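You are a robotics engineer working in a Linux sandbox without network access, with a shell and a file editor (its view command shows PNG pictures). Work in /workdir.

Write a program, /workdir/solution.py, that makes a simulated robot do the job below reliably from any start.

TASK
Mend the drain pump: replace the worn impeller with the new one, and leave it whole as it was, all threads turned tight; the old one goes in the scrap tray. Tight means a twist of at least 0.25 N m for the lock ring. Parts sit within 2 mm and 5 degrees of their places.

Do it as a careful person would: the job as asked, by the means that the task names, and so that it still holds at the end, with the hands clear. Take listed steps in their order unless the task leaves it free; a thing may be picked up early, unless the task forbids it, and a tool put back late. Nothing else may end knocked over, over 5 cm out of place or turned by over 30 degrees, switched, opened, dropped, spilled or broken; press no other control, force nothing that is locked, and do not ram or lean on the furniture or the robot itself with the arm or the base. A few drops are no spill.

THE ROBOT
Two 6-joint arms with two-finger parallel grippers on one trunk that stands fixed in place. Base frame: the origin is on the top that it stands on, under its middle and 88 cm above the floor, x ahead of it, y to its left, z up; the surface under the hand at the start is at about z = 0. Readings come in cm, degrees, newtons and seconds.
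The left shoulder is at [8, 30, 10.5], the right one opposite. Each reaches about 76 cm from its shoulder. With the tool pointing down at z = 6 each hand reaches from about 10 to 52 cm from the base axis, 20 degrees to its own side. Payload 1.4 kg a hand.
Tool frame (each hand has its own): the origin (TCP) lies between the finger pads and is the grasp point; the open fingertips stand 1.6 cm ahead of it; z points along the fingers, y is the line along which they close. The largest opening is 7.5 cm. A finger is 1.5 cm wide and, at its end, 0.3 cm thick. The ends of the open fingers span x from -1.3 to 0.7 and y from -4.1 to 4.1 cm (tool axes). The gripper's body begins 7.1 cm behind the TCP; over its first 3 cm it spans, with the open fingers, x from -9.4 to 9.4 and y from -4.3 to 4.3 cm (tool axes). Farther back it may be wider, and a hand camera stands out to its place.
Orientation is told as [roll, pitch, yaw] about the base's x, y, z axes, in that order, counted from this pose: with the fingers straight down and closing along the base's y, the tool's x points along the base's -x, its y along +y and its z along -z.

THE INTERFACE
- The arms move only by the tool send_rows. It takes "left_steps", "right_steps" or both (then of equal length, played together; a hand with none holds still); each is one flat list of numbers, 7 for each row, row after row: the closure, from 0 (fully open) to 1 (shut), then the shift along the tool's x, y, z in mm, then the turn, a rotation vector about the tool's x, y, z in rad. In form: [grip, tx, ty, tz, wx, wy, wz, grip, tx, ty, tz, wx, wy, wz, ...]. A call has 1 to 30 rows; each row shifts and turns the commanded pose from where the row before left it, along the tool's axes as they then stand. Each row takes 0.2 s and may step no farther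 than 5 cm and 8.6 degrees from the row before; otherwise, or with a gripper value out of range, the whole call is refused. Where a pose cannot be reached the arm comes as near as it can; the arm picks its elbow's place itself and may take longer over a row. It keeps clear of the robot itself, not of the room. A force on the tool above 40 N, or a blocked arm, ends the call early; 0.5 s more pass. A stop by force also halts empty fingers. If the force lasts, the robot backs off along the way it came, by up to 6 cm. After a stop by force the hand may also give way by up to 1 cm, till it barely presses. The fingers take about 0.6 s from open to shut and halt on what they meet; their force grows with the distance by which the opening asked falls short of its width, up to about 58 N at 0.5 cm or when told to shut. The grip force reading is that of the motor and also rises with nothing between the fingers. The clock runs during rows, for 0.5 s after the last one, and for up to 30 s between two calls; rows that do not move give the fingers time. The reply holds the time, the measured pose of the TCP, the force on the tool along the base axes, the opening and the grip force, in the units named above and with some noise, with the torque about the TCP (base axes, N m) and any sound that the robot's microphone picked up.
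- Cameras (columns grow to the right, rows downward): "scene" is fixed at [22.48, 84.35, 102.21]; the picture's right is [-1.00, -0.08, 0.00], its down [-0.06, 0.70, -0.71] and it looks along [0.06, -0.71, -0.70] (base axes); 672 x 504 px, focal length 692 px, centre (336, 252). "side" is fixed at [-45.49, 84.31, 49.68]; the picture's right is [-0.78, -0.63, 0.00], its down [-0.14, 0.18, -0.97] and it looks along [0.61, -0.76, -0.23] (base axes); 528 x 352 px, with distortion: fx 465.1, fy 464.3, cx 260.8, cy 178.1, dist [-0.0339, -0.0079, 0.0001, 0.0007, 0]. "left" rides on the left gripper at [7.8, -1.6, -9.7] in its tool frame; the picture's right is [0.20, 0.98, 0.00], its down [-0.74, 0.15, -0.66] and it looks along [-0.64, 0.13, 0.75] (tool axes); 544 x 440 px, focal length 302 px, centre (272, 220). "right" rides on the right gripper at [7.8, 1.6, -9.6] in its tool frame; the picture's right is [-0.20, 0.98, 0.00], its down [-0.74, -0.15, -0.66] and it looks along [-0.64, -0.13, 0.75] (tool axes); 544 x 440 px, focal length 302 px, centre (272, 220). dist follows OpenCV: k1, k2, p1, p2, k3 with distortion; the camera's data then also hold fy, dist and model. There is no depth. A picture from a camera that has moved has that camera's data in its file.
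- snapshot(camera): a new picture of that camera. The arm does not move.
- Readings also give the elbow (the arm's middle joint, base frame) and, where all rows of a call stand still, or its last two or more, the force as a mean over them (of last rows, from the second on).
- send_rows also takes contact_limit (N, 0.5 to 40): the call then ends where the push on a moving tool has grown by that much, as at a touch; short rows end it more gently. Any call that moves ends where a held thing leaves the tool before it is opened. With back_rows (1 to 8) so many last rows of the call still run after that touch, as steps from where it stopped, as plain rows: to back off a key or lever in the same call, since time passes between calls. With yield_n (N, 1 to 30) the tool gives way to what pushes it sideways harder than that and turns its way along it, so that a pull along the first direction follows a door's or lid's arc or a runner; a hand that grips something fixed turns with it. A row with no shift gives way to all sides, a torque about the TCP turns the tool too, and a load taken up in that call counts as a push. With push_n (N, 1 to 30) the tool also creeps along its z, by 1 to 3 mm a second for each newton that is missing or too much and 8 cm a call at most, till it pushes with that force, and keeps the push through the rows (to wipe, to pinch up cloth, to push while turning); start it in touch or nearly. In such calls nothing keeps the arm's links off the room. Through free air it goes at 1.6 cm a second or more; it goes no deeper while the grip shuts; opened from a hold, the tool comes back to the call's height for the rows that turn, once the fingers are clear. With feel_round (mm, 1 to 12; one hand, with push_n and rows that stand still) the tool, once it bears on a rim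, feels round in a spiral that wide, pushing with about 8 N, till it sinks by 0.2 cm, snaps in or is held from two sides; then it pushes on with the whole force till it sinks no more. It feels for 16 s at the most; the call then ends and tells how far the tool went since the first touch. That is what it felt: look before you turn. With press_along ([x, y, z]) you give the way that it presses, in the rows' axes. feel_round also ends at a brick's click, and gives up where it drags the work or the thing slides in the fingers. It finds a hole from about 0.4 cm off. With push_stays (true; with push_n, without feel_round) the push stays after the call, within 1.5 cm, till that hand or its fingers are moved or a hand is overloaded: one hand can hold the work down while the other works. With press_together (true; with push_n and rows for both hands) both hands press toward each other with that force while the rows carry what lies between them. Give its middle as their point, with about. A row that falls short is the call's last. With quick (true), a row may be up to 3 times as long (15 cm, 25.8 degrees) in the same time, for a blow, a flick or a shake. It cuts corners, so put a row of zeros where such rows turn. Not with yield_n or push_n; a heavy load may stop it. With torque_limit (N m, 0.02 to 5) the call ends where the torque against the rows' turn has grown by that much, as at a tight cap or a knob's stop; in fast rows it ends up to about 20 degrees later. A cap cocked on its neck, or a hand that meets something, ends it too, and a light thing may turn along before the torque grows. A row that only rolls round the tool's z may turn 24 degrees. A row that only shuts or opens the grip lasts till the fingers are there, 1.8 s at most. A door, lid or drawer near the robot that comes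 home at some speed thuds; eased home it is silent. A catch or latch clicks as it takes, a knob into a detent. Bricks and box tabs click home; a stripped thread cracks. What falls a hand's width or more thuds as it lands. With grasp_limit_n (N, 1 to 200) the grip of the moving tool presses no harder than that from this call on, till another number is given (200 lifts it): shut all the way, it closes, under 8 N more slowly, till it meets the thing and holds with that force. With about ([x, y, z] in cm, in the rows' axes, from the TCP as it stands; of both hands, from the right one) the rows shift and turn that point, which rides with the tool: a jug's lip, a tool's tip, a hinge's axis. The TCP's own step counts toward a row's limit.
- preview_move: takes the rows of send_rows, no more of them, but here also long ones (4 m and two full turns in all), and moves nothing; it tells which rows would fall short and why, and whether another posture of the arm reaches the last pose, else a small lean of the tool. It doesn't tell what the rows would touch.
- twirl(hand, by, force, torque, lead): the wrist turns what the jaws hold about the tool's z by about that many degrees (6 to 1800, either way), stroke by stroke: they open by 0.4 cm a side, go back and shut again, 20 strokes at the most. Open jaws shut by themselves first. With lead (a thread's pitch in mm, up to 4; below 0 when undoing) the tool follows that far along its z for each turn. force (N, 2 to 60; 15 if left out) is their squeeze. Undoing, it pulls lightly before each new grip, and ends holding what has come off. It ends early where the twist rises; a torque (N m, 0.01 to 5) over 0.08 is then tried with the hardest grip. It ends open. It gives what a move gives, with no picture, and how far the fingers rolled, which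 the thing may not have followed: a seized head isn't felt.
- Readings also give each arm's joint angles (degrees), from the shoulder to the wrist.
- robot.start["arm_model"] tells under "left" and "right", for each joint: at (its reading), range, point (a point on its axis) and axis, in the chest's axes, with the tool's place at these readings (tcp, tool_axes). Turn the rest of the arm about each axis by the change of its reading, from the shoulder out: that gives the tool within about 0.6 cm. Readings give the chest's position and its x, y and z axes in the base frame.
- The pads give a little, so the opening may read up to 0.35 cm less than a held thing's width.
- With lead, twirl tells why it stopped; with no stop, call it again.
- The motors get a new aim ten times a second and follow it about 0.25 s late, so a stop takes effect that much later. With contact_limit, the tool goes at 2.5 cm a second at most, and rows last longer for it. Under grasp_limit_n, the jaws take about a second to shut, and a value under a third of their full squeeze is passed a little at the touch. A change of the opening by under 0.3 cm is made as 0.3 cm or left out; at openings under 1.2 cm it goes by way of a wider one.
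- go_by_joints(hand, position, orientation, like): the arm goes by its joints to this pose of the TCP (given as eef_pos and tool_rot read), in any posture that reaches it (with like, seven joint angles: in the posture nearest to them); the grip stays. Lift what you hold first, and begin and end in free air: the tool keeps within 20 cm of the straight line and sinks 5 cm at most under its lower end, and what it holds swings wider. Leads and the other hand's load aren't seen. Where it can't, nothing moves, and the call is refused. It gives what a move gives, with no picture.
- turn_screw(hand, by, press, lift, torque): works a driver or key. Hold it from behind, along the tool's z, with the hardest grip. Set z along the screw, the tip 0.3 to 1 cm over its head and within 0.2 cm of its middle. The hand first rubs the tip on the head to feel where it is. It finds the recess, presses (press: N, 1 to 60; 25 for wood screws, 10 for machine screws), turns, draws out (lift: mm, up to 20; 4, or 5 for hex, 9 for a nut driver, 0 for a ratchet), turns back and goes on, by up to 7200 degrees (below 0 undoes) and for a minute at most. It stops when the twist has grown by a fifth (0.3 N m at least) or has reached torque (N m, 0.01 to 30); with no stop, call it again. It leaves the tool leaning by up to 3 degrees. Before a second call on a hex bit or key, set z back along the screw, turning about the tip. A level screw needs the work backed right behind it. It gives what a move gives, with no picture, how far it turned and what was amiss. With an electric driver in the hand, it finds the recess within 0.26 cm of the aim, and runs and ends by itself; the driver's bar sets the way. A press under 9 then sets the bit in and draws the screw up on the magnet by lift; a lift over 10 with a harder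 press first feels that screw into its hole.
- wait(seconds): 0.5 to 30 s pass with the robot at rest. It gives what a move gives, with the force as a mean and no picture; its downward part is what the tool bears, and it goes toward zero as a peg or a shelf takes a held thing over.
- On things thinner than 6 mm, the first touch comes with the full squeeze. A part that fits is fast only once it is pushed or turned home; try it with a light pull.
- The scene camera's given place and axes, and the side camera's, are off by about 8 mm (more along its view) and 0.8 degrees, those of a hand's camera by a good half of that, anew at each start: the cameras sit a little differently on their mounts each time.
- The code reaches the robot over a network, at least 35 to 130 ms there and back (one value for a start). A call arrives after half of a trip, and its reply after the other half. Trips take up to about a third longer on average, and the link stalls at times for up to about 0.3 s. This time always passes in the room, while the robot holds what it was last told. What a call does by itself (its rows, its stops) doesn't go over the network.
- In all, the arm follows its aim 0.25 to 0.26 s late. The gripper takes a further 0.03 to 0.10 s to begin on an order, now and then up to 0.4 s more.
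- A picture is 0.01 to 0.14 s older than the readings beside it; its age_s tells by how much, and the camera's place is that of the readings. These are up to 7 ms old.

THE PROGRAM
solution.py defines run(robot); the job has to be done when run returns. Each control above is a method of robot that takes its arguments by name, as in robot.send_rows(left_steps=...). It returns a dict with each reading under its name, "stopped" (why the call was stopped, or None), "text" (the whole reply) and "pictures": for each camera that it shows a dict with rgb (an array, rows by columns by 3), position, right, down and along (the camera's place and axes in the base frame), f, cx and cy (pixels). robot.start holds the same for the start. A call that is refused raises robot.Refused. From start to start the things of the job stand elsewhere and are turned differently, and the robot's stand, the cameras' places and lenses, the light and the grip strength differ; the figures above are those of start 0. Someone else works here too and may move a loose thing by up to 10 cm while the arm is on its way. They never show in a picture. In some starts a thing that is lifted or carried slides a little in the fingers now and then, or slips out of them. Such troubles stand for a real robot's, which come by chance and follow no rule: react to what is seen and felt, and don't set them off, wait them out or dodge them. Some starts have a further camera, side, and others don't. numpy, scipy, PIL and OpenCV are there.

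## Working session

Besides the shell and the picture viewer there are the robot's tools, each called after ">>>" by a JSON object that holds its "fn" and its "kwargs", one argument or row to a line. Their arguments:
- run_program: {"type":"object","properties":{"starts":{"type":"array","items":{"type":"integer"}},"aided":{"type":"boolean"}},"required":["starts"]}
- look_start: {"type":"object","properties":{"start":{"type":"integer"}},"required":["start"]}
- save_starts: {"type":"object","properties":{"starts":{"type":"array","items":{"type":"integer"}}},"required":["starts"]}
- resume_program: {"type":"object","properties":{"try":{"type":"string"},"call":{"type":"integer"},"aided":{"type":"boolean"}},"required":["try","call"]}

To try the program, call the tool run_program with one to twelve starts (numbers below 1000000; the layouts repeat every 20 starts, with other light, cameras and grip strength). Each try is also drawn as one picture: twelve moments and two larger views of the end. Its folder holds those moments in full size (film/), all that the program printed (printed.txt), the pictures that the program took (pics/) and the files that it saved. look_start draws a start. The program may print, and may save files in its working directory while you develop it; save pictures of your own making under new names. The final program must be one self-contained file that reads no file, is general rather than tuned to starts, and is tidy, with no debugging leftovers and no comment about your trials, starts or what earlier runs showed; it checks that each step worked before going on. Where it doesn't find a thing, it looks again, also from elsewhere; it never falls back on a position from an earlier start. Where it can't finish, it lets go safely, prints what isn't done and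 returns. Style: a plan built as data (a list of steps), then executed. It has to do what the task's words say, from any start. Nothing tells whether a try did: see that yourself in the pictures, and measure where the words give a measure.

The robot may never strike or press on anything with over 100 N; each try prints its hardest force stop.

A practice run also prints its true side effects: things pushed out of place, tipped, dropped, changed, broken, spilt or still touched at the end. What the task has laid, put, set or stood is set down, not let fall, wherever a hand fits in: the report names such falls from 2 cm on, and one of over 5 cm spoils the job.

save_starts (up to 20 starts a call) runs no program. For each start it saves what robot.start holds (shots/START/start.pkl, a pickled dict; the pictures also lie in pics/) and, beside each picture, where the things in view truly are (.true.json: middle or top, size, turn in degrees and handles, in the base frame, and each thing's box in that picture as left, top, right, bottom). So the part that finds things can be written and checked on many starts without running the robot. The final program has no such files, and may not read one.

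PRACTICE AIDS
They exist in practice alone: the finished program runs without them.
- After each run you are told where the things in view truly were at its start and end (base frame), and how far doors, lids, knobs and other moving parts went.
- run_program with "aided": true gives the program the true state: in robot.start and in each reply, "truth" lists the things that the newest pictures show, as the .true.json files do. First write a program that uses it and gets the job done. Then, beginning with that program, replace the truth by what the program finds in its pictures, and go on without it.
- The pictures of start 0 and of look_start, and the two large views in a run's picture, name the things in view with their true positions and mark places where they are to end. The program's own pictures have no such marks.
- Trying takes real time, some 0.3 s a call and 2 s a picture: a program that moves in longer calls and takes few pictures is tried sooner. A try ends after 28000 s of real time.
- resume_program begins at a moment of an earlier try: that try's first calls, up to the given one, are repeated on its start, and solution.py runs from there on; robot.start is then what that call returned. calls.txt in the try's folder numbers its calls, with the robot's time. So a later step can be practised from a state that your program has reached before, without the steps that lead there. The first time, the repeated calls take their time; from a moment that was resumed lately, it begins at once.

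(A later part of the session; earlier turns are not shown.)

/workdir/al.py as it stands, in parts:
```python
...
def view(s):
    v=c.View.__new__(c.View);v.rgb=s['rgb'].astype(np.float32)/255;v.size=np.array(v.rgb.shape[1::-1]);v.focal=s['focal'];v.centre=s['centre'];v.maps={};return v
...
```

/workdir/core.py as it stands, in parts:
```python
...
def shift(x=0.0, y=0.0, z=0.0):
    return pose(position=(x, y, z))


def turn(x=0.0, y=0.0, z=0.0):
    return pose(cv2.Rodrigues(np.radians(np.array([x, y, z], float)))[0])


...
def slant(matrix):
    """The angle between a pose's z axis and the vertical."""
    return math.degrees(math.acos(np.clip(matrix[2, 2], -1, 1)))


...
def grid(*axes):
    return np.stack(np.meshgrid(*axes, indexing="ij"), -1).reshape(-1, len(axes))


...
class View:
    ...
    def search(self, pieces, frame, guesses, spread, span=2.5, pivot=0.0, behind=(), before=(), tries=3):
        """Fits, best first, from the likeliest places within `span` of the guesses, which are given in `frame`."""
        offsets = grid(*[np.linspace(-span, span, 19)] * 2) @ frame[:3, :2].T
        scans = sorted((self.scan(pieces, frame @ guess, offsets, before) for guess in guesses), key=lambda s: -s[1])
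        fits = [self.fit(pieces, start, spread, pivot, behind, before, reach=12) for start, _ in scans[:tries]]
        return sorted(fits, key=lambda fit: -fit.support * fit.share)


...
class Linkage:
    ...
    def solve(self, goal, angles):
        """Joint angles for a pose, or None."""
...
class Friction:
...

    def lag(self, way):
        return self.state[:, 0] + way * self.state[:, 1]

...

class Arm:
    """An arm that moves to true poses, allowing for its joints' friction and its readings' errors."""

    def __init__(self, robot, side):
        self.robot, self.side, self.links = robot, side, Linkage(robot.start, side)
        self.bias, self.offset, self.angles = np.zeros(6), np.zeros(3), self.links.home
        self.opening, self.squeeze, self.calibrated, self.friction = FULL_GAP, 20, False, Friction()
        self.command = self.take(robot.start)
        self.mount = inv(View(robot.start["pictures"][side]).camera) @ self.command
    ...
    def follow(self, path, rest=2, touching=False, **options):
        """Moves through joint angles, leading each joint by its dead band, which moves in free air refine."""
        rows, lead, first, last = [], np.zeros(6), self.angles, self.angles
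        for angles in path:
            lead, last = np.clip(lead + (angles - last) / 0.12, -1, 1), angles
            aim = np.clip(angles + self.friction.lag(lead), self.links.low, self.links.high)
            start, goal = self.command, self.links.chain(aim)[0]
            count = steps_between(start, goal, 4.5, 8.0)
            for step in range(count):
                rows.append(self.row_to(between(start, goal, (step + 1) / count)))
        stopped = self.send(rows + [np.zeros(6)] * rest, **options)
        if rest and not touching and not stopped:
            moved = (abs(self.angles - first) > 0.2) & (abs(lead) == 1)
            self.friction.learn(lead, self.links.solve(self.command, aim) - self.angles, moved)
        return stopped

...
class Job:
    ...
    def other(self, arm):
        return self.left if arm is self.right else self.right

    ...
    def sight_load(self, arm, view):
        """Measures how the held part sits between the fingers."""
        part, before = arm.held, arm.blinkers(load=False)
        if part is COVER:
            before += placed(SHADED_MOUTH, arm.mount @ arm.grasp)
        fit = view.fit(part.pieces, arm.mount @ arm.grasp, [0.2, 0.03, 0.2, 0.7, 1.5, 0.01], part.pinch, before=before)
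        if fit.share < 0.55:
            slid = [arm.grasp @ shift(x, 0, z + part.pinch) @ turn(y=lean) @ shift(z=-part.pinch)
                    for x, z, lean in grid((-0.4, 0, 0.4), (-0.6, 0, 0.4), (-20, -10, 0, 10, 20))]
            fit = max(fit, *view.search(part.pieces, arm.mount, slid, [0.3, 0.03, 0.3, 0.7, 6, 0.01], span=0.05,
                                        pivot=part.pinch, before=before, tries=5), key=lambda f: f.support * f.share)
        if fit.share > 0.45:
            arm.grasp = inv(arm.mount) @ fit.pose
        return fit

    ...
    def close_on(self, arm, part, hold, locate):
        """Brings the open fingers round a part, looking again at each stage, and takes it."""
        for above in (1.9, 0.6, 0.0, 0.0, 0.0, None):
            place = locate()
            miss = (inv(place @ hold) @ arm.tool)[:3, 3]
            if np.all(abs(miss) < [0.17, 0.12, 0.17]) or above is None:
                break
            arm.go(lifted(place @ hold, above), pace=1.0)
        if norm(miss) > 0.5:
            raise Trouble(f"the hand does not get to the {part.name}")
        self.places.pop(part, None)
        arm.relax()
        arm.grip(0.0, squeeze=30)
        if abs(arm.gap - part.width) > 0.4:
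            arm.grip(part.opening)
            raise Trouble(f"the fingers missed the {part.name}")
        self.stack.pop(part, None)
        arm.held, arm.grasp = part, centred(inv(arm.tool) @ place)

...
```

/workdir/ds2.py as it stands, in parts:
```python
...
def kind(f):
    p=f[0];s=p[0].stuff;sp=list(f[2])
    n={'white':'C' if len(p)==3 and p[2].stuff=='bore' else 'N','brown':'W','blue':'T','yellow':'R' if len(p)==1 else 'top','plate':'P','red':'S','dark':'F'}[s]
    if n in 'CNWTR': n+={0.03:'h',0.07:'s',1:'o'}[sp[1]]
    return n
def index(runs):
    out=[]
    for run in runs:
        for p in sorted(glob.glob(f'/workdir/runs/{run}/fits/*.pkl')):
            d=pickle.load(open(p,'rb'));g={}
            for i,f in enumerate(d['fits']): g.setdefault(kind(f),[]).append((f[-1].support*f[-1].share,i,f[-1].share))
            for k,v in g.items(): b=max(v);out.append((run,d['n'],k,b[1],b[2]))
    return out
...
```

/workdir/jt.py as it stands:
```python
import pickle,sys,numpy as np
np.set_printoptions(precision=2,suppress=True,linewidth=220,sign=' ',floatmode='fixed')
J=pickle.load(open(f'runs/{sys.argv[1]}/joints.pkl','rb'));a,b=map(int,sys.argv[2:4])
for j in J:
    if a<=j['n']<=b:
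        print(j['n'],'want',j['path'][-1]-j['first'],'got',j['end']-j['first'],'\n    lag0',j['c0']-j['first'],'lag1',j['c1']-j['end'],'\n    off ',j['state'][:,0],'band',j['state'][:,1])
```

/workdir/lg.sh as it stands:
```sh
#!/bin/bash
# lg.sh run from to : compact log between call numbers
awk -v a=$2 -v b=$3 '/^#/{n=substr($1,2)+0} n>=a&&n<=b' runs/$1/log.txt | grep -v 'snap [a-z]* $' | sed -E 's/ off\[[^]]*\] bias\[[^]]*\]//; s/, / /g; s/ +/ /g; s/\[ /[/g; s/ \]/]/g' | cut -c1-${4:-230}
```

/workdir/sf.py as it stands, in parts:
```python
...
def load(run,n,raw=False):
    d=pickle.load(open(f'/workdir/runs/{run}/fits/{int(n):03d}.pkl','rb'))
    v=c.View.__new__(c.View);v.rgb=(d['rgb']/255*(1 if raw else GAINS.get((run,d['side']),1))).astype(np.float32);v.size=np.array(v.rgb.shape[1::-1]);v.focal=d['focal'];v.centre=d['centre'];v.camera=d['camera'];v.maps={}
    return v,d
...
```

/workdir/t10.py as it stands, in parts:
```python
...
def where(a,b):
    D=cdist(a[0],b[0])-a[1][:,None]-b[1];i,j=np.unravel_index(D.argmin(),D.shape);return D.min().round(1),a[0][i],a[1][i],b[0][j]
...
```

View /workdir/v/a.png

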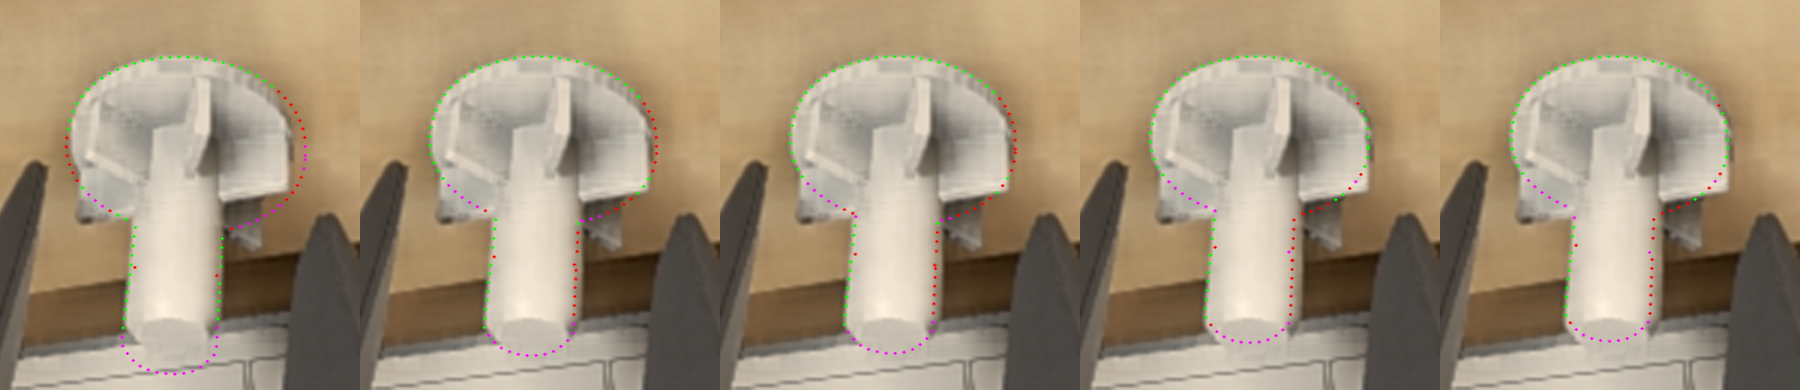

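```bash
cd /workdir; python - <<'E'
import sf,numpy as np,core as c,pickle
for n in(205,207,209,211,213,215):
    v,d=sf.load('037_start22062',n,True);print(n,d['tool'][:3,3],180-c.slant(d['tool']),(v.camera@d['mount'])[:3,3])
E
sed -n 1,40p runs/037_start22062/log.txt | cut -c1-200; python jt.py 037_start22062 204 216
```

```text
205 [42.7   5.4   8.41] 16.458007333192796 [42.21  5.46  8.32]
207 [43.43  6.37  6.09] 17.183210237001248 [42.95  6.45  5.99]
209 [43.27  6.75  4.85] 16.867993694590893 [42.81  6.81  4.77]
211 [43.16  6.57  4.2 ] 17.17740638228554 [42.68  6.65  4.09]
213 [43.17  6.43  4.21] 17.473005822030842 [42.66  6.47  4.1 ]
215 [43.25  6.38  4.09] 18.082113516811148 [42.77  6.43  4.01]
== 0 find the pump 0s [ 0.   -0.15  0.   -0.15  0.    0.    0.3   1.05  0.95  0.85  0.6   0.7 ]
#1 t4 r survey/travel/go n18 p[20.54, -13.73, 21.68] F[2.0, 0.4, 2.2] T[0.01, 0.03, 0.02] g7.5/0.1 T[32.0, -5.0, 11.6]y-90t0 C[32.0, -5.0, 13.0]y-90t0 N[33.3, 7.9, 2.7]y-94t0 R[32.0, -5.0, 11.0]y-90t0
#2 snap right 
#3 snap right 
== 1 find the scrap tray 5s [-0.21  0.33 -0.09 -0.15 -0.17 -0.26  0.25  0.93  0.93  0.85  0.56  0.63]
#4 t8 r survey/travel/go n12 p[27.67, -24.68, 19.08] F[-1.8, -0.3, -3.0] T[-0.02, 0.03, -0.03] g7.5/0.0  
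#5 snap right 
       sight_tray True [ 38.77 -25.54   0.63] ax[0.4 0.1] sup98 sh0.83
== 2 measure the left hand against the pump 9s [-0.06  0.14 -0.25 -0.15 -0.17 -0.26  0.14  0.8   1.03  0.85  0.56  0.63]
#6 t10 r withdraw/travel/go n6 p[25.78, -25.41, 19.39] F[1.4, 1.3, 1.6] T[-0.02, -0.01, 0.01] g7.5/0.1  
#7 t15 l survey/travel/go n19 p[25.92, 3.67, 22.22] F[-2.2, 2.7, -2.5] T[0.01, 0.04, 0.0] g7.5/0.0  
#8 snap left 
#9 snap left 
       sight_pump sup37 sh0.18 off[0.5  0.01 0.38] bias[0.04 0.15 0.57] tcp[-6.08  8.89 22.59]
== 3 find the new impeller 16s [-0.13  0.32 -0.38  0.06 -0.17 -0.26  0.18  0.68  0.95  1.    0.56  0.63]
#10 t18 l survey/travel/go n11 p[23.26, 17.51, 19.48] F[1.4, -2.3, 1.3] T[-0.02, -0.05, 0.0] g7.5/0.0  
#11 snap left 
       sight_loose new impeller [33.49  7.63  0.85] ax[-0.  0.] sup21 sh0.57
== 4 undo the lock ring 18s [-0.13  0.32 -0.38  0.06 -0.17 -0.26  0.18  0.68  0.95  1.    0.56  0.63]
#12 t21 l withdraw/travel/go n12 p[25.61, 29.83, 19.23] F[-1.6, -1.3, -1.4] T[0.03, 0.02, 0.06] g7.5/0.0  
#13 t25 r round_ring/travel/go n14 p[32.7, -5.55, 18.52] F[-3.3, -3.5, -2.7] T[0.04, -0.04, -0.07] g7.5/0.1  
#14 snap right 
       sight_pump sup23 sh0.12 off[ 0.17 -0.11  0.05] bias[-0.2   1.07 -0.37] tcp[ 0.66 -0.65 18.56]
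#15 t26 r undo_ring/round_ring/go n6 p[32.11, -4.96, 14.58] F[0.7, 0.9, 1.7] T[-0.01, 0.02, 0.04] g7.5/0.0  
#16 snap right 
       sight_pump sup261 sh0.70 off[ 0.36 -0.08  0.03] bias[ 0.02  0.69 -0.43] tcp[ 0.13 -0.02 14.61]
#17 t28 r undo_ring/round_ring/go n5 p[32.0, -5.17, 12.17] F[-3.8, -3.7, -2.5] T[0.08, -0.04, 0.06] g7.5/0.1  
#18 snap right 
       sight_pump sup316 sh0.72 off[ 0.45 -0.15  0.01] bias[-0.26  0.39 -0.28] tcp[ 0.13 -0.14 12.16]
#19 t30 r undo_ring/swing/go n5 p[31.87, -4.93, 12.21] F[0.5, 1.1, 0.8] T[0.01, -0.01, 0.04] g7.5/0.0  
#20 snap right 
       sight_pump sup294 sh0.72 off[0.25 0.   0.03] bias[-0.24  0.32 -0.65] tcp[-0.21  0.23 12.22]
       sight_seated [-0.04 -0.02 10.01] ax[ 0.2 -0. ] sup82 sh0.82
#21 t31 r undo_ring/grip_ring/go n3 p[31.97, -5.15, 12.23] F[-3.1, -1.6, -1.4] T[0.07, -0.04, 0.03] g7.5/0.1  
#22 t32 r undo_ring/grip_ring/relax n1 p[31.96, -5.1, 12.22] F[0.4, -0.3, 0.2] T[-0.02, 0.01, 0.0] g7.5/0.0  
#23 t33 r grip n3 p[31.98, -5.15, 12.22] F[-2.2, -1.3, -0.1] T[0.02, -0.02, 0.04] g5.77/40.9  
#24 t39 r undo_ring/swing/go n24 p[32.04, -5.32, 12.28] F[-0.4, -1.2, 2.2] T[0.84, -0.63, -0.07] g5.77/40.6 R[32.0, -5.0, 11.1]y18t0 
#25 t40 r undo_ring/open_round_ring/relax n1 p[32.06, -5.37, 12.27] F[-2.3, -1.1, -0.3] T[0.44, -0.46, 0.04] g5.77/41.2  
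#26 t41 r grip n3 p[32.1, -5.37, 12.28] F[-1.1, -1.1, -0.7] T[-0.02, 0.04, -0.02] g7.47/0.1  
#27 t46 r undo_ring/swing/go n24 p[32.06, -5.06, 12.3] F[0.1, 1.0, 1.1] T[-0.04, -0.03, 0.03] g7.47/0.1  
204 want [  3.95  32.91 -26.62 -23.93   0.17  -0.33] got [  3.72  33.96 -26.47 -24.08   0.20  -0.46] 
    lag0 [ 0.35  0.28  0.99 -0.84 -0.69 -0.75] lag1 [ 0.61 -1.69  0.63 -0.64  0.55 -0.49] 
    off  [-0.13 -0.05 -0.20 -0.09 -0.08  0.07] band [ 0.52  0.62  1.01  0.72  0.64  0.68]
206 want [-1.19 -0.60  5.70 -6.31  0.16 -1.42] got [-1.31 -0.16  5.62 -6.18  0.32 -1.54] 
    lag0 [ 0.61 -1.69  0.63 -0.64  0.55 -0.49] lag1 [-0.53 -1.42  0.86 -0.92  0.42 -0.49] 
    off  [-0.13 -0.23 -0.23 -0.07 -0.08  0.07] band [ 0.52  0.74  0.99  0.71  0.64  0.68]
208 want [-0.21 -0.55  2.70 -2.60 -0.24 -0.21] got [-0.42 -0.07  2.92 -2.54 -0.32 -0.12] 
    lag0 [-0.53 -1.42  0.86 -0.92  0.42 -0.49] lag1 [-0.41 -1.44  0.53 -0.84 -0.61 -0.65] 
    off  [-0.11 -0.23 -0.21 -0.09 -0.12  0.10] band [ 0.51  0.74  1.00  0.72  0.61  0.67]
210 want [ 0.36 -0.55  1.32 -1.83  0.19  0.04] got [ 0.35 -0.01  1.55 -1.85  0.20  0.05] 
    lag0 [-0.41 -1.44  0.53 -0.84 -0.61 -0.65] lag1 [ 0.44 -1.53  0.53 -0.82  0.47  0.32] 
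    off  [-0.07 -0.23 -0.25 -0.09 -0.09  0.10] band [ 0.50  0.74  0.99  0.72  0.60  0.67]
212 want [ 0.33 -0.67  0.10 -0.48  0.21  0.25] got [ 0.11 -0.09  0.15 -0.36  0.01  0.40] 
    lag0 [ 0.44 -1.53  0.53 -0.82  0.47  0.32] lag1 [ 0.64 -1.52  0.45 -0.96  0.67  0.61] 
    off  [-0.07 -0.23 -0.28 -0.09 -0.10  0.10] band [ 0.50  0.74  0.98  0.72  0.60  0.67]
214 want [ 0.25 -0.98  0.56 -0.70  0.29 -0.16] got [ 0.06 -0.30  0.82 -1.13  0.14 -0.12] 
    lag0 [ 0.64 -1.52  0.45 -0.96  0.67  0.61] lag1 [ 0.62 -1.68  0.47 -0.44  0.65 -0.60] 
    off  [-0.07 -0.23 -0.28 -0.11 -0.10  0.03] band [ 0.50  0.74  0.98  0.72  0.60  0.62]
216 want [ 0.00  0.00  0.00  0.00  0.00  0.00] got [-0.07  0.03  0.01 -0.03 -0.09  0.02] 
    lag0 [ 0.62 -1.68  0.47 -0.44  0.65 -0.60] lag1 [-0.00 -0.43 -0.34 -0.01 -0.03 -0.01] 
    off  [-0.07 -0.41 -0.32 -0.05 -0.10  0.03] band [ 0.50  0.82  0.97  0.71  0.60  0.62]
```

```bash
cd /workdir; cat > t28.py <<'E'
import glob,pickle,numpy as np,itertools
np.set_printoptions(precision=3,suppress=True,linewidth=200)
D=[]
for f in sorted(glob.glob('runs/03[457]*/joints.pkl')):
    J=pickle.load(open(f,'rb'))
    for side in('left','right'):
        S=[]
        for j in J:
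            if j['side']!=side: continue
            lead,last=np.zeros(6),j['first']
            for a in j['path']: lead,last=np.clip(lead+(a-last)/.12,-1,1),a
            if j['c1'] is None: continue
            S.append((lead,j['c1']-j['end'],j['end']-j['first'],j['path'][-1]-j['first'],j['rest'] and not j['touching'] and not j['stopped'],j['stopped'],j['end']))
        D.append(S)
def run(q0=.04,q1=.015,qd=0,r=.22,stuck=None,qall=0,ret=False):
    E=[]
    for S in D:
        st=np.c_[[0,-.15,0,-.15,0,0],[.3,1.05,.95,.85,.6,.7]].astype(float);P=np.tile(np.diag([.16,.04]),(6,1,1))
        for lead,lag,d,want,use,stop,end in S:
            if stop: st[:,0]=[0,-.15,0,-.15,0,0];P=P*np.diag([0,1])+np.diag([.16,0])
            P[:,0,0]+=(qd*d)**2+(qall*np.linalg.norm(d[1:4]))**2*np.array([0,1,1,1,0,0])
            if not use: continue
            inn=lag-st[:,0]-lead*st[:,1];full=abs(lead)==1;mv=(abs(d)>.2)&full;sk=full&~mv&(inn*lead>0.0)&(want*lead>.2)
            if abs(want).max()<8: E.append(np.where(mv|sk,inn,np.nan))
            if stuck is not None: mv=mv|(sk&(inn*lead>stuck))
            P=P+np.diag([q0**2,q1**2]);t=np.c_[np.ones(6),lead];sh=np.einsum('jab,jb->ja',P,t);g=sh*(mv/((sh*t).sum(1)+r*r))[:,None]
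            st=st+g*np.clip(inn,-.8,.8)[:,None];P=P-g[:,:,None]*sh[:,None,:]
    E=np.array(E);return np.sqrt(np.nanmean(E**2,0)),np.nanmean(abs(E)>.45,0)
print('base',*run())
for k in [dict(stuck=0),dict(stuck=.2),dict(qd=.005),dict(qd=.01),dict(qall=.005),dict(stuck=0,qd=.005),dict(stuck=0,q0=.08),dict(stuck=0,q1=.05),dict(stuck=0,q0=.08,q1=.05),dict(stuck=0,q0=.08,q1=.05,qd=.005),dict(stuck=0,q0=.12,q1=.1),dict(stuck=0,q0=.05,q1=.03,qall=.003)]: print(k,'\n    ',*run(**k))
E
time python t28.py
```

```text
base [0.229 0.433 0.357 0.239 0.2   0.444] [0.007 0.202 0.152 0.054 0.014 0.039]
{'stuck': 0} 
     [0.232 0.392 0.356 0.237 0.195 0.415] [0.007 0.15  0.149 0.053 0.01  0.032]
{'stuck': 0.2} 
     [0.233 0.395 0.356 0.237 0.191 0.416] [0.007 0.159 0.149 0.053 0.011 0.032]
{'qd': 0.005} 
     [0.22  0.441 0.349 0.238 0.201 0.392] [0.006 0.209 0.152 0.053 0.014 0.025]
{'qd': 0.01} 
     [0.214 0.455 0.35  0.245 0.202 0.377] [0.006 0.207 0.152 0.058 0.014 0.026]
{'qall': 0.005} 
     [0.229 0.454 0.344 0.249 0.2   0.444] [0.007 0.206 0.147 0.057 0.014 0.039]
{'stuck': 0, 'qd': 0.005} 
     [0.222 0.395 0.348 0.236 0.196 0.377] [0.006 0.161 0.147 0.049 0.01  0.024]
{'stuck': 0, 'q0': 0.08} 
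     [0.23  0.386 0.345 0.237 0.193 0.405] [0.006 0.149 0.139 0.046 0.008 0.032]
{'stuck': 0, 'q1': 0.05} 
     [0.241 0.379 0.364 0.244 0.205 0.431] [0.007 0.134 0.153 0.053 0.014 0.04 ]
{'stuck': 0, 'q0': 0.08, 'q1': 0.05} 
     [0.239 0.374 0.353 0.243 0.198 0.418] [0.007 0.138 0.142 0.049 0.011 0.036]
{'stuck': 0, 'q0': 0.08, 'q1': 0.05, 'qd': 0.005} 
     [0.232 0.381 0.352 0.244 0.198 0.387] [0.006 0.139 0.16  0.051 0.011 0.031]
{'stuck': 0, 'q0': 0.12, 'q1': 0.1} 
     [0.246 0.378 0.366 0.256 0.211 0.433] [0.007 0.142 0.157 0.058 0.013 0.042]
{'stuck': 0, 'q0': 0.05, 'q1': 0.03, 'qall': 0.003} 
     [0.236 0.384 0.345 0.243 0.2   0.418] [0.007 0.15  0.15  0.054 0.01  0.033]
real	0m0.966s
user	0m1.056s
sys	0m0.008s
```

```bash
cd /workdir; cat >> t28.py <<'E'
for j in(1,2):
  print('joint',j)
  R=[]
  for S in D:
    A=np.array([[*lead[[j]],lag[j],d[j],end[1],end[2],abs(want[j])] for lead,lag,d,want,use,stop,end in S if use and abs(lead[j])==1 and abs(d[j])>.2]).reshape(-1,6)
    if len(A)<30: continue
    X=np.c_[np.ones(len(A)),A[:,0]];res=A[:,1]-X@np.linalg.lstsq(X,A[:,1],rcond=None)[0];R.append(np.c_[A,res])
  R=np.vstack(R)
  for w in(1,-1):
    print(' way',w)
    for lo,hi in((-40,-10),(-10,10),(10,25),(25,40),(40,90)):
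        row=[]
        for a,b in((0,.7),(.7,1.5),(1.5,4),(4,10),(10,99)):
            m=(R[:,0]==w)&(R[:,3]>lo)&(R[:,3]<=hi)&(R[:,5]>a)&(R[:,5]<=b)
            row.append(f"{R[m,6].mean():5.2f}±{R[m,6].std():.2f}({m.sum():4d})" if m.sum()>4 else ' '*16)
        print('  j2',lo,hi,'\t',*row)
E
python t28.py | tail -26
```

```text
joint 1
 way 1
  j2 -40 -10 	 -0.18±0.46(  27) -0.31±0.30(  16) -0.18±0.38(  24) -0.30±0.55(  13) -0.26±0.33(  35)
  j2 -10 10 	 -0.01±0.31(  16)  0.05±0.25(  14)  0.02±0.31(  31)                   0.07±0.46(  25)
  j2 10 25 	  0.11±0.17(  25) -0.17±0.82(  56)  0.24±0.24(  59)  0.24±0.39(  18)  0.11±0.25(  31)
  j2 25 40 	  0.16±0.26(   9)  0.33±0.12(   5)  0.06±0.28(   6)  0.33±0.30(  14)  0.08±0.56(   7)
  j2 40 90 	                                                                                     
 way -1
  j2 -40 -10 	                                    0.38±0.42(  21)  0.49±0.72(  19)  0.49±0.64(  41)
  j2 -10 10 	  0.07±0.35(  11) -0.25±0.18(   6)  0.14±0.36(  13)                  -0.02±0.26(  27)
  j2 10 25 	 -0.22±0.27(  49) -0.33±0.26(  67) -0.26±0.22(  25)  0.01±0.38(  46)  0.14±0.56(  70)
  j2 25 40 	 -0.19±0.25(   5) -0.36±0.40(  10) -0.73±0.16(   8)                                  
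  j2 40 90 	                                                                                     
joint 2
 way 1
  j2 -40 -10 	                   0.11±0.23(  12)  0.09±0.45(  30)  0.08±0.32(  34)  0.07±0.41(  67)
  j2 -10 10 	  0.06±0.27(  11) -0.10±0.17(  24) -0.03±0.26(  31) -0.12±0.24(  27) -0.10±0.25(  44)
  j2 10 25 	 -0.11±0.24(  35)  0.11±0.33(  72)  0.05±0.34( 114) -0.08±0.37(  79) -0.09±0.43( 123)
  j2 25 40 	 -0.01±0.35(  20) -0.08±0.35(   6)  0.21±0.55(  19)  0.30±0.48(  18) -0.06±0.49(  32)
  j2 40 90 	                                                                                     
 way -1
  j2 -40 -10 	  0.02±0.36(  13)  0.04±0.39(   6)  0.14±0.40(  13) -0.03±0.27(  16) -0.04±0.28(   8)
  j2 -10 10 	  0.02±0.13(   5)                                    0.06±0.20(  16) -0.13±0.39(   5)
  j2 10 25 	  0.22±0.19(  20) -0.38±0.32(   9) -0.23±0.42(  23)  0.00±0.38(  49)  0.01±0.36(  70)
  j2 25 40 	  0.42±0.38(   9)                                   -0.08±0.45(  17)                 
  j2 40 90 	                                                                                     
```

```bash
cd /workdir; sed -n '1,/^print(.base/p' t28.py | sed '$d' > t29.py; python - <<'E'
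s=open('/workdir/t29.py').read()
s=s.replace('qall=0,ret=False','qall=0,k=0,k4=0,b2=1.05,pb=.2').replace("inn=lag-st[:,0]-lead*st[:,1];full=abs(lead)==1;","full=abs(lead)==1;lead=lead*np.array([1,1+k*(end[1]-10),1+k4*(end[1]-10),1,1,1]);inn=lag-st[:,0]-lead*st[:,1];").replace('[.3,1.05,','[.3,b2,').replace('np.diag([.16,.04])','np.diag([.16,pb**2])')
s+='''
print('base',*run())
for k in [dict(k=x,stuck=0,q0=.06) for x in(0,.006,.01,.014,.018,.022)]+[dict(k=.014,stuck=0,q0=.06,k4=x) for x in(-.005,.005)]+[dict(k=.014,stuck=0,q0=.06,b2=x) for x in(.9,1.2)]+[dict(k=.014,stuck=0,q0=.06,pb=.3),dict(k=.014,stuck=0,q0=.06,qd=.003),dict(k=.014,stuck=0,q0=.06,r=.3),dict(k=.014,stuck=0,q0=.1,r=.3,q1=.03)]: print(k,'\\n    ',*run(**k))
'''
open('/workdir/t29.py','w').write(s)
E
python t29.py
```

```text
base [0.229 0.433 0.357 0.239 0.2   0.444] [0.007 0.202 0.152 0.054 0.014 0.039]
{'k': 0, 'stuck': 0, 'q0': 0.06} 
     [0.231 0.386 0.349 0.236 0.193 0.408] [0.006 0.149 0.152 0.046 0.008 0.031]
{'k': 0.006, 'stuck': 0, 'q0': 0.06} 
     [0.231 0.336 0.349 0.236 0.193 0.408] [0.006 0.111 0.152 0.046 0.008 0.031]
{'k': 0.01, 'stuck': 0, 'q0': 0.06} 
     [0.231 0.316 0.349 0.236 0.193 0.408] [0.006 0.095 0.152 0.046 0.008 0.031]
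{'k': 0.014, 'stuck': 0, 'q0': 0.06} 
     [0.231 0.307 0.349 0.236 0.193 0.408] [0.006 0.081 0.152 0.046 0.008 0.031]
{'k': 0.018, 'stuck': 0, 'q0': 0.06} 
     [0.231 0.307 0.349 0.236 0.193 0.408] [0.006 0.074 0.152 0.046 0.008 0.031]
{'k': 0.022, 'stuck': 0, 'q0': 0.06} 
     [0.231 0.314 0.349 0.236 0.193 0.408] [0.006 0.079 0.152 0.046 0.008 0.031]
{'k': 0.014, 'stuck': 0, 'q0': 0.06, 'k4': -0.005} 
     [0.231 0.307 0.355 0.236 0.193 0.408] [0.006 0.081 0.152 0.046 0.008 0.031]
{'k': 0.014, 'stuck': 0, 'q0': 0.06, 'k4': 0.005} 
     [0.231 0.307 0.357 0.236 0.193 0.408] [0.006 0.081 0.142 0.046 0.008 0.031]
{'k': 0.014, 'stuck': 0, 'q0': 0.06, 'b2': 0.9} 
     [0.231 0.309 0.349 0.236 0.193 0.408] [0.006 0.085 0.152 0.046 0.008 0.031]
{'k': 0.014, 'stuck': 0, 'q0': 0.06, 'b2': 1.2} 
     [0.231 0.308 0.349 0.236 0.193 0.408] [0.006 0.082 0.152 0.046 0.008 0.031]
{'k': 0.014, 'stuck': 0, 'q0': 0.06, 'pb': 0.3} 
     [0.231 0.31  0.35  0.237 0.192 0.409] [0.006 0.083 0.152 0.046 0.007 0.031]
{'k': 0.014, 'stuck': 0, 'q0': 0.06, 'qd': 0.003} 
     [0.226 0.308 0.345 0.236 0.193 0.389] [0.006 0.086 0.147 0.049 0.008 0.025]
{'k': 0.014, 'stuck': 0, 'q0': 0.06, 'r': 0.3} 
     [0.231 0.312 0.352 0.236 0.196 0.437] [0.008 0.086 0.146 0.049 0.01  0.032]
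{'k': 0.014, 'stuck': 0, 'q0': 0.1, 'r': 0.3, 'q1': 0.03} 
     [0.233 0.303 0.346 0.238 0.198 0.432] [0.008 0.085 0.14  0.045 0.007 0.036]
```

```bash
cd /workdir; python - <<'E'
s=open('core.py').read()
old=s[s.index('    def lag(self, way):'):s.index('class Arm:')]
new='''    @staticmethod
    def terms(way, angles):
        """What the offset and the band count for. The shoulder's band grows with its load as the arm stretches."""
        return np.c_[np.ones(6), way * [1, 1 + 0.016 * (angles[1] - 10), 1, 1, 1, 1]]

    def lag(self, way, angles):
        return (self.state * self.terms(way, angles)).sum(1)

    def learn(self, way, angles, lag, moved):
        """Learns from the joints that moved, and from those that stuck though they should have."""
        self.doubt = self.doubt + np.diag([0.06 ** 2, 0.015 ** 2])
        terms, surprise = self.terms(way, angles), np.clip(lag - self.lag(way, angles), -0.8, 0.8)
        telling = (abs(way) == 1) & (moved | (surprise * way > 0.2))
        shared = np.einsum("jab,jb->ja", self.doubt, terms)
        gain = shared * (telling / ((shared * terms).sum(1) + 0.22 ** 2))[:, None]
        self.state += gain * surprise[:, None]
        self.doubt -= gain[:, :, None] * shared[:, None, :]


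'''
s=s.replace(old,new)
s=s.replace("self.friction.lag(lead), self","self.friction.lag(lead, angles), self")
s=s.replace('''            moved = (abs(self.angles - first) > 0.2) & (abs(lead) == 1)
            self.friction.learn(lead, self.links.solve(self.command, aim) - self.angles, moved)
''','''            lag = self.links.solve(self.command, aim) - self.angles
            self.friction.learn(lead, self.angles, lag, moved=abs(self.angles - first) > 0.2)
''')
s=s.replace("        if norm(miss) > 0.5:\n","        if np.any(abs(miss) > [0.45, 0.4, 0.32]):\n")
open('core.py','w').write(s)
E
cat > t30.py <<'E'
import sys,pickle,numpy as np,sf,core as c,ds2,time
from numpy.linalg import inv
from multiprocessing import Pool
np.set_printoptions(precision=2,suppress=True,linewidth=200)
I=pickle.load(open('index.pkl','rb'))
def one(a):
    run,n,k,i,sh=a
    v,d=sf.load(run,n,True);x=[f for f in d['fits'] if ds2.kind(f)==k][0];part={'N':c.NEW,'C':c.COVER,'T':c.TRAP,'R':c.RING,'W':c.WORN}[k[0]]
    fit=v.fit(part.pieces,x[1],x[2],x[3],before=x[5])
    if fit.share>.72: return
    grasp=inv(d['mount'])@x[1];t=time.time()
    slid = [grasp @ c.shift(a, 0, z + part.pinch) @ c.turn(y=lean) @ c.shift(z=-part.pinch) for a, z, lean in c.grid((-0.4, 0, 0.4), (-0.6, 0, 0.4,.8), (-20, -10, 0, 10, 20))]
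    g=max(v.search(part.pieces, d['mount'], slid, [0.3, 0.03, 0.3, 0.7, 6, 0.01], span=0.05,pivot=part.pinch, before=x[5], tries=5), key=lambda f: f.support * f.share)
    G=lambda f:np.r_[(inv(d['mount'])@f.pose)[[0,2],3],np.degrees(np.arcsin((inv(d['mount'])@f.pose)[0,2])),f.support,f.share]
    T=d['truth'][k[0]];tz=(d['tool'][2,3]-T[0][2]+part.height/2)
    return run,n,k,G(fit),G(g),round(tz,2),round(time.time()-t,1)
if __name__=='__main__':
    A=[x for x in I if x[2][1:]=='h'];R=[r for r in Pool(2).map(one,A) if r];print(len(A),len(R))
    for r in R:
        if r[4][3]*r[4][4]>r[3][3]*r[3][4] and abs(r[3]-r[4])[:2].max()>.1: print(*r)
E
time python t30.py
```

```text
684 51
035_start1040 191 Nh [  1.08   3.25 -24.38  42.27   0.6 ] [  0.95   3.18 -17.28  46.     0.69] 3.66 0.2
035_start1040 193 Nh [  1.1    3.2  -24.51  41.     0.59] [  1.1    2.94 -18.96  49.53   0.74] 3.57 0.1
035_start1040 195 Nh [  1.1    3.19 -24.5   41.     0.59] [  0.98   3.03 -15.79  47.     0.72] 3.41 0.2
035_start1040 197 Nh [  1.1    3.18 -24.48  41.     0.59] [  0.97   3.12 -17.05  47.     0.72] 3.32 0.1
035_start1040 199 Nh [  1.1    3.18 -24.43  40.     0.58] [  0.95   3.08 -15.43  45.     0.68] 3.41 0.2
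035_start1040 201 Nh [  1.09   3.19 -24.4   41.     0.59] [  0.98   3.02 -15.41  44.     0.68] 3.21 0.2
035_start1040 203 Nh [  1.08   3.19 -24.28  35.45   0.52] [  0.93   3.19 -17.58  41.16   0.63] 3.35 0.2
035_start1040 205 Nh [  0.95   3.04 -15.22  43.11   0.66] [  0.99   3.3  -22.83  44.62   0.69] 3.05 0.2
035_start1040 225 Nh [  1.27   3.34 -24.65  45.24   0.63] [  1.2    3.19 -18.3   51.44   0.71] 3.4 0.2
035_start1040 227 Nh [  1.3    3.31 -24.91  43.81   0.6 ] [  1.27   3.1  -19.15  52.     0.71] 3.84 0.2
035_start1040 229 Nh [  1.3    3.29 -24.81  47.45   0.65] [  1.23   3.16 -18.76  54.     0.75] 3.68 0.2
035_start13053 190 Nh [  0.89   3.36 -17.34  45.     0.71] [  0.91   3.12 -13.    45.     0.73] 3.56 0.2
035_start17057 184 Nh [  0.85   3.43 -17.06  49.     0.71] [  0.72   3.63 -13.52  50.     0.75] 3.62 0.2
035_start18058 186 Nh [  0.85   3.36 -17.27  39.     0.66] [  0.61   3.83 -15.49  44.     0.76] 3.59 0.2
035_start18058 188 Nh [  0.85   3.36 -17.44  39.     0.66] [  0.6    3.84 -15.35  45.     0.78] 3.63 0.1
035_start19059 212 Nh [  0.72   3.38 -14.16  40.     0.7 ] [ 0.72  3.18 -9.52 45.    0.75] 3.52 0.2
035_start2041 186 Nh [  1.26   3.35 -24.6   43.34   0.6 ] [  1.14   3.24 -16.36  47.11   0.68] 3.64 0.2
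035_start2041 188 Nh [  1.26   3.33 -24.06  45.39   0.63] [  1.2    3.23 -19.2   49.24   0.69] 3.62 0.2
035_start2041 192 Nh [  1.26   3.34 -23.9   49.72   0.68] [  1.27   3.15 -20.84  52.18   0.71] 3.69 0.2
035_start2041 194 Nh [  1.27   3.34 -24.    48.51   0.66] [  1.23   3.24 -20.01  52.67   0.71] 3.67 0.2
035_start5044 189 Nh [  1.17   3.58 -17.63  53.69   0.71] [  1.17   3.43 -14.45  60.83   0.8 ] 3.77 0.2
037_start20060 182 Nh [  1.2    3.36 -24.04  44.     0.63] [  1.18   3.24 -20.27  50.     0.71] 3.84 0.2
037_start20060 184 Nh [  1.21   3.36 -24.16  45.     0.64] [  1.1    3.18 -15.58  51.22   0.74] 3.76 0.2
037_start21061 190 Nh [  1.29   3.25 -25.13  47.5    0.66] [  1.26   3.13 -21.25  51.58   0.73] 3.73 0.2
037_start22062 220 Nh [  1.4    4.07 -18.48   5.78   0.08] [  0.56   3.26 -12.93  34.     0.55] 3.25 0.2
037_start22062 231 Nh [  0.74   3.1  -17.99  38.86   0.63] [  0.97   2.73 -21.32  46.46   0.74] 3.06 0.2
real	0m7.858s
user	0m14.169s
sys	0m0.472s
```

```bash
cd /workdir; python - <<'E'
s=open('core.py').read()
old=s[s.index("            fit = max(fit, *view.search(part.pieces, arm.mount, slid"):s.index("        if fit.share > 0.45:\n            arm.grasp")]
new='''            other = view.search(part.pieces, arm.mount, slid, [0.3, 0.03, 0.3, 0.7, 6, 0.01], span=0.05,
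                                pivot=part.pinch, before=before, tries=5)[0]
            fit = other if other.support > 1.25 * fit.support else fit
'''
s=s.replace(old,new)
open('core.py','w').write(s)
E
cat > t31.py <<'E'
import re,glob,sys,numpy as np
np.set_printoptions(precision=2,suppress=True,linewidth=220)
key=sys.argv[1];STEP={'N':9,'T':10,'C':11,'R':12}[key]
for f in sorted(sum([glob.glob(f'runs/{r}*/log.txt') for r in sys.argv[2:]],[])):
    step=0;T={};rows=[];tcp=None;grasp=None
    L=open(f).read().split('\n')
    for i,l in enumerate(L):
        if l.startswith('=='): step=int(l.split()[1])
        for k,v,t in re.findall(r'([RCTWNP])\[([^]]*)\]y\S+?t(\d+)',l): T[k]=np.r_[eval(v),int(t)]
        m=re.search(r'sight_pump .*tcp\[([^]]*)\]',l)
        if m: tcp=np.array(m.group(1).split(),float)
        m=re.search(r'sight_load .*grasp\[([^]]*)\] pitch(\S+) at\[([^]]*)\]',l)
        if m: grasp=np.array(m.group(1).split(),float);pitch=float(m.group(2));at=np.array(m.group(3).split(),float);t0=T.get(key,0)-np.r_[T.get('P',np.zeros(4))[:2],0,0]
        m=re.match(r'#\d+.* F(\[[^]]*\])',l)
        if m and 'bring' in l: F=m.group(1)
        if step==STEP and 'lower_onto_pump/let_go/relax' in l:
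            P=np.r_[T['P'][:2],0,0];z=tcp[2]-grasp[2]*np.cos(np.radians(pitch))+grasp[0]*np.sin(np.radians(pitch))
            print(f[5:-8].ljust(15),'aligned',at[:2],t0[:2],'down',T[key]-P,'C',T['C']-P,f'est z {z:.2f}',F)
E
python t31.py R 034 035 037; ./lg.sh 037_start27067 283 310 220 | grep -v -E 'File|\^|snap (left|right)$'
```

```text
034_start10051  aligned [ 0.05 -0.02] [-0.1 -0.1] down [ 0.1  0.1 12.   3. ] C [ 0.   0.1 13.   0. ] est z 10.41 [2.2, 2.1, 0.5]
034_start3042   aligned [ 0.01 -0.02] [-0.1 -0.2] down [ 0.1  0.  11.8  4. ] C [ 0.  0. 13.  0.] est z 10.65 [3.1, 2.3, 2.3]
034_start36     aligned [-0.    0.07] [-0.1  0. ] down [ 0.   0.  11.6  0. ] C [ 0.  0. 13.  0.] est z 10.64 [3.7, 2.8, 2.7]
034_start38     aligned [ 0.07 -0.02] [-0.1 -0.1] down [ 0.   0.  11.6  0. ] C [ 0.  0. 13.  0.] est z 10.62 [4.8, 0.7, 2.0]
034_start4043   aligned [0.05 0.02] [ 0.  -0.2] down [ 0.  -0.2 11.8  2. ] C [ 0.  -0.2 13.   0. ] est z 10.86 [3.8, 1.5, 3.4]
034_start6045   aligned [-0.01  0.06] [-0.1  0. ] down [ 0.   0.  11.7  1. ] C [-0.1  0.  13.   0. ] est z 10.57 [2.1, 2.1, 0.5]
034_start7047   aligned [ 0.07 -0.05] [ 0.  -0.3] down [ 0.  -0.2 11.8  1. ] C [ 0.  -0.1 13.   0. ] est z 10.78 [2.9, 1.6, 2.3]
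034_start9050   aligned [-0.01 -0.1 ] [-0.2 -0.2] down [ 0.1  0.1 11.8  6. ] C [ 0.1  0.1 13.   0. ] est z 10.51 [3.0, 2.9, 2.1]
035_start1040   aligned [ 0.02 -0.01] [-0.1  0. ] down [ 0.   0.  11.8  1. ] C [ 0.1  0.  13.   0. ] est z 10.69 [2.2, 2.2, 1.0]
035_start11046  aligned [ 0.   -0.07] [-0.1 -0.1] down [ 0.   0.  11.6  0. ] C [-0.1 -0.1 13.   0. ] est z 10.61 [4.0, 0.4, 2.2]
035_start12052  aligned [ 0.06 -0.03] [-0.1 -0.2] down [ 0.  -0.1 11.7  1. ] C [ 0.  0. 13.  0.] est z 10.59 [2.6, 2.8, 1.2]
035_start13053  aligned [0.07 0.04] [0.1 0. ] down [ 0.   0.  11.6  0. ] C [ 0.1  0.  13.   0. ] est z 10.56 [4.3, 4.4, 2.7]
035_start14054  aligned [0.02 0.04] [-0.1 -0.1] down [ 0.   0.  11.7  2. ] C [ 0.  -0.1 13.   0. ] est z 10.53 [2.3, 2.1, 1.6]
035_start15055  aligned [ 0.02 -0.05] [-0.2 -0.2] down [ 0.   0.  11.6  0. ] C [ 0.   0.1 13.   0. ] est z 10.47 [5.3, 2.0, 2.8]
035_start16056  aligned [0.05 0.03] [0.1 0. ] down [ 0.   0.  11.6  0. ] C [ 0.1  0.  13.   0. ] est z 10.64 [3.3, 3.0, 3.3]
035_start17057  aligned [-0.    0.04] [-0.2 -0.1] down [ 0.1  0.1 11.8  4. ] C [ 0.1  0.1 13.   0. ] est z 10.62 [3.4, 2.9, 2.2]
035_start18058  aligned [ 0.05 -0.02] [ 0.  -0.1] down [ 0.   0.  11.6  0. ] C [ 0.  -0.1 13.   0. ] est z 10.56 [2.4, 1.3, 1.7]
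035_start19059  aligned [ 0.08 -0.05] [ 0.  -0.1] down [-0.1 -0.2 11.8  4. ] C [-0.1 -0.1 13.   0. ] est z 10.67 [1.9, 1.1, 1.9]
035_start2041   aligned [-0.02 -0.04] [-0.2 -0.2] down [ 0.  -0.1 11.7  3. ] C [ 0.1  0.  13.   0. ] est z 10.69 [3.6, 2.8, 3.4]
035_start5044   aligned [ 0.05 -0.02] [0. 0.] down [ 0.   0.  11.6  0. ] C [ 0.  0. 13.  0.] est z 10.53 [3.4, 1.9, 2.8]
037_start20060  aligned [0.02 0.04] [0. 0.] down [ 0.   0.  11.6  0. ] C [ 0.  -0.1 13.   0. ] est z 10.66 [3.8, 3.0, 2.7]
037_start21061  aligned [ 0.02 -0.06] [0.1 0. ] down [ 0.   0.  11.6  0. ] C [ 0.  0. 13.  0.] est z 10.62 [3.7, 1.6, 2.3]
037_start23063  aligned [ 0.01 -0.01] [ 0.  -0.1] down [ 0.   0.  11.6  0. ] C [ 0.   0.1 13.   0. ] est z 10.61 [2.9, 3.7, 2.7]
037_start24064  aligned [-0.    0.09] [0.  0.1] down [ 0.   0.  11.6  0. ] C [ 0.  0. 13.  0.] est z 10.62 [2.8, 2.3, 3.3]
037_start25065  aligned [ 0.04 -0.02] [0. 0.] down [ 0.   0.  11.6  0. ] C [ 0.  0. 13.  0.] est z 10.66 [3.6, 0.8, 2.3]
037_start26066  aligned [0.03 0.02] [-0.2  0. ] down [ 0.1  0.  11.7  3. ] C [ 0.1  0.  13.   0. ] est z 10.52 [3.9, 1.8, 0.8]
037_start27067  aligned [ 0.07 -0.04] [ 0.  -0.2] down [ 0.  -0.2 11.8  2. ] C [ 0.  -0.2 13.   0. ] est z 10.91 [1.4, 2.9, 3.1]
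037_start28068  aligned [0.04 0.03] [0.1 0. ] down [ 0.   0.  11.6  0. ] C [ 0.  0. 13.  0.] est z 10.64 [2.6, 3.6, 2.4]
037_start30070  aligned [ 0.02 -0.07] [ 0.  -0.1] down [ 0.   0.  11.7  3. ] C [ 0.  0. 13.  0.] est z 10.70 [2.9, 3.2, 2.2]
037_start31071  aligned [-0.01  0.04] [0.1 0.1] down [ 0.   0.  11.6  0. ] C [ 0.  0. 13.  0.] est z 10.68 [1.9, 2.5, 2.6]
#283 t395 r lower_onto_pump/travel/go n18 p[31.61 -5.01 19.17] F[-3.0 -3.3 -2.9] T[0.02 -0.06 -0.03] g5.74/29.1 R[32.1 -5.3 17.7]y-55t1 
 sight_pump sup146 sh0.76 tcp[0.16 -0.16 18.9]
 sight_load sup90 sh0.75 grasp[0.3 0.01 2.38] pitch-10.8 at[0.25 -0.06 16.5] ax[0.6 0.]
#285 t396 r lower_onto_pump/bring/go n4 p[31.49 -4.93 18.47] F[4.0 2.7 1.7] T[-0.01 0.07 0.01] g5.74/30.2 R[32.0 -5.2 16.8]y-55t1 
 sight_pump sup147 sh0.76 tcp[-0.01 -0.07 18.24]
 sight_load sup88 sh0.74 grasp[0.32 0.01 2.37] pitch-10.8 at[0.05 -0.01 15.86] ax[1. 0.4]
#287 t398 r lower_onto_pump/bring/go n4 p[31.52 -4.96 18.04] F[3.5 2.6 1.8] T[0.0 0.05 -0.05] g5.74/29.5 R[32.0 -5.3 16.4]y-54t0 
 sight_pump sup147 sh0.75 tcp[-0.01 -0.1 17.83]
 sight_load sup88 sh0.74 grasp[0.32 0.01 2.37] pitch-10.9 at[0.08 -0.03 15.45] ax[0.5 0.4]
#289 t399 r lower_onto_pump/bring/go n4 p[31.54 -4.92 17.83] F[3.7 3.1 2.3] T[0.01 0.06 0.03] g5.74/29.4 R[32.0 -5.2 16.2]y-54t1 
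 sight_pump sup138 sh0.70 tcp[0.01 -0.08 17.64]
 sight_load sup90 sh0.75 grasp[0.32 0.01 2.37] pitch-11.0 at[0.11 -0. 15.25] ax[0.4 0.]
#291 t401 r lower_onto_pump/bring/go n4 p[31.55 -4.97 17.75] F[3.8 2.5 2.7] T[-0.01 0.05 0.01] g5.74/29.5 R[32.1 -5.3 16.1]y-55t1 
#292 snap right R[32.0 -5.3 16.1]y-55t1
 sight_pump sup152 sh0.78 tcp[0.02 -0.15 17.5]
 sight_load sup92 sh0.77 grasp[0.32 0. 2.36] pitch-11.0 at[0.14 -0.08 15.12] ax[-0.2 0.1]
#293 t402 r lower_onto_pump/bring/go n4 p[31.5 -4.93 17.73] F[1.9 1.8 2.1] T[-0.02 -0.02 -0.02] g5.74/29.5 
 sight_pump sup141 sh0.72 tcp[0.01 -0.15 17.49]
 sight_load sup91 sh0.76 grasp[0.32 0. 2.36] pitch-11.0 at[0.14 -0.08 15.11] ax[-0.1 0.1]
#295 t404 r lower_onto_pump/bring/go n4 p[31.46 -4.92 17.6] F[3.4 1.8 1.4] T[-0.03 0.03 0.01] g5.74/29.9 R[32.0 -5.3 16.0]y-55t1 
 sight_pump sup151 sh0.77 tcp[-0.04 -0.13 17.39]
 sight_load sup93 sh0.77 grasp[0.33 0. 2.35] pitch-11.2 at[0.07 -0.07 15.02] ax[0.2 0.3]
#297 t405 r lower_onto_pump/bring/go n4 p[31.47 -4.87 17.5] F[3.5 4.1 3.0] T[-0.07 0.03 -0.02] g5.74/29.7 R[32.0 -5.2 15.9]y-55t1 
 sight_pump sup150 sh0.76 tcp[-0.04 -0.09 17.28]
 sight_load sup95 sh0.80 grasp[0.34 -0. 2.34] pitch-11.3 at[0.07 -0.04 14.92] ax[0.3 0.2]
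#299 t410 r lower_onto_pump/bring/go n22 p[31.47 -4.81 13.43] F[1.4 2.9 3.1] T[-0.04 0.05 -0.05] g5.74/29.4 R[32.0 -5.2 11.8]y-54t2 
 sight_pump sup160 sh0.80 tcp[-0.33 -0.32 13.27]
#301 t411 r lower_onto_pump/let_go/relax n1 p[31.57 -4.9 13.38] F[0.9 0.6 -0.3] T[0.0 0.03 -0.02] g5.74/29.0 
#302 t412 r grip n3 p[31.56 -4.9 13.39] F[0.4 0.5 -0.1] T[0.02 0.01 -0.02] g7.5/0.1 T[16.7 -9.4 1.3]y-176t0 C[16.6 -9.4 2.7]y-99t0 R[16.7 -9.4 1.5]y-119t9 heard: thud
#303 t414 r lower_onto_pump/let_go/go n7 p[31.7 -4.87 19.71] F[-2.8 -3.4 -2.7] T[0.03 0.01 0.01] g7.5/0.0 
 sight_pump sup24 sh0.19 tcp[-0.05 -0.21 19.6]
 sight_seated None sup0 sh0.00
!! the lock ring does not sit right
#305 t416 r lift_off/travel/go n6 p[31.74 -4.75 18.9] F[-2.4 -2.1 -2.4] T[-0.02 -0.02 0.06] g7.5/0.1 
 sight_pump sup44 sh0.19 tcp[0.04 -0.1 18.77]
#307 t419 r lift_off/close_on/go n7 p[31.56 -4.64 14.65] F[3.2 3.9 2.0] T[-0.06 0.07 0.06] g7.5/0.1 
 sight_pump sup56 sh0.20 tcp[-0.15 -0.14 14.46]
#309 t420 r lift_off/close_on/go n4 p[31.69 -4.65 13.5] F[3.0 2.4 2.0] T[-0.05 0.04 0.01] g7.5/0.1 
 sight_pump sup43 sh0.16 tcp[-0. -0.09 13.24]
```

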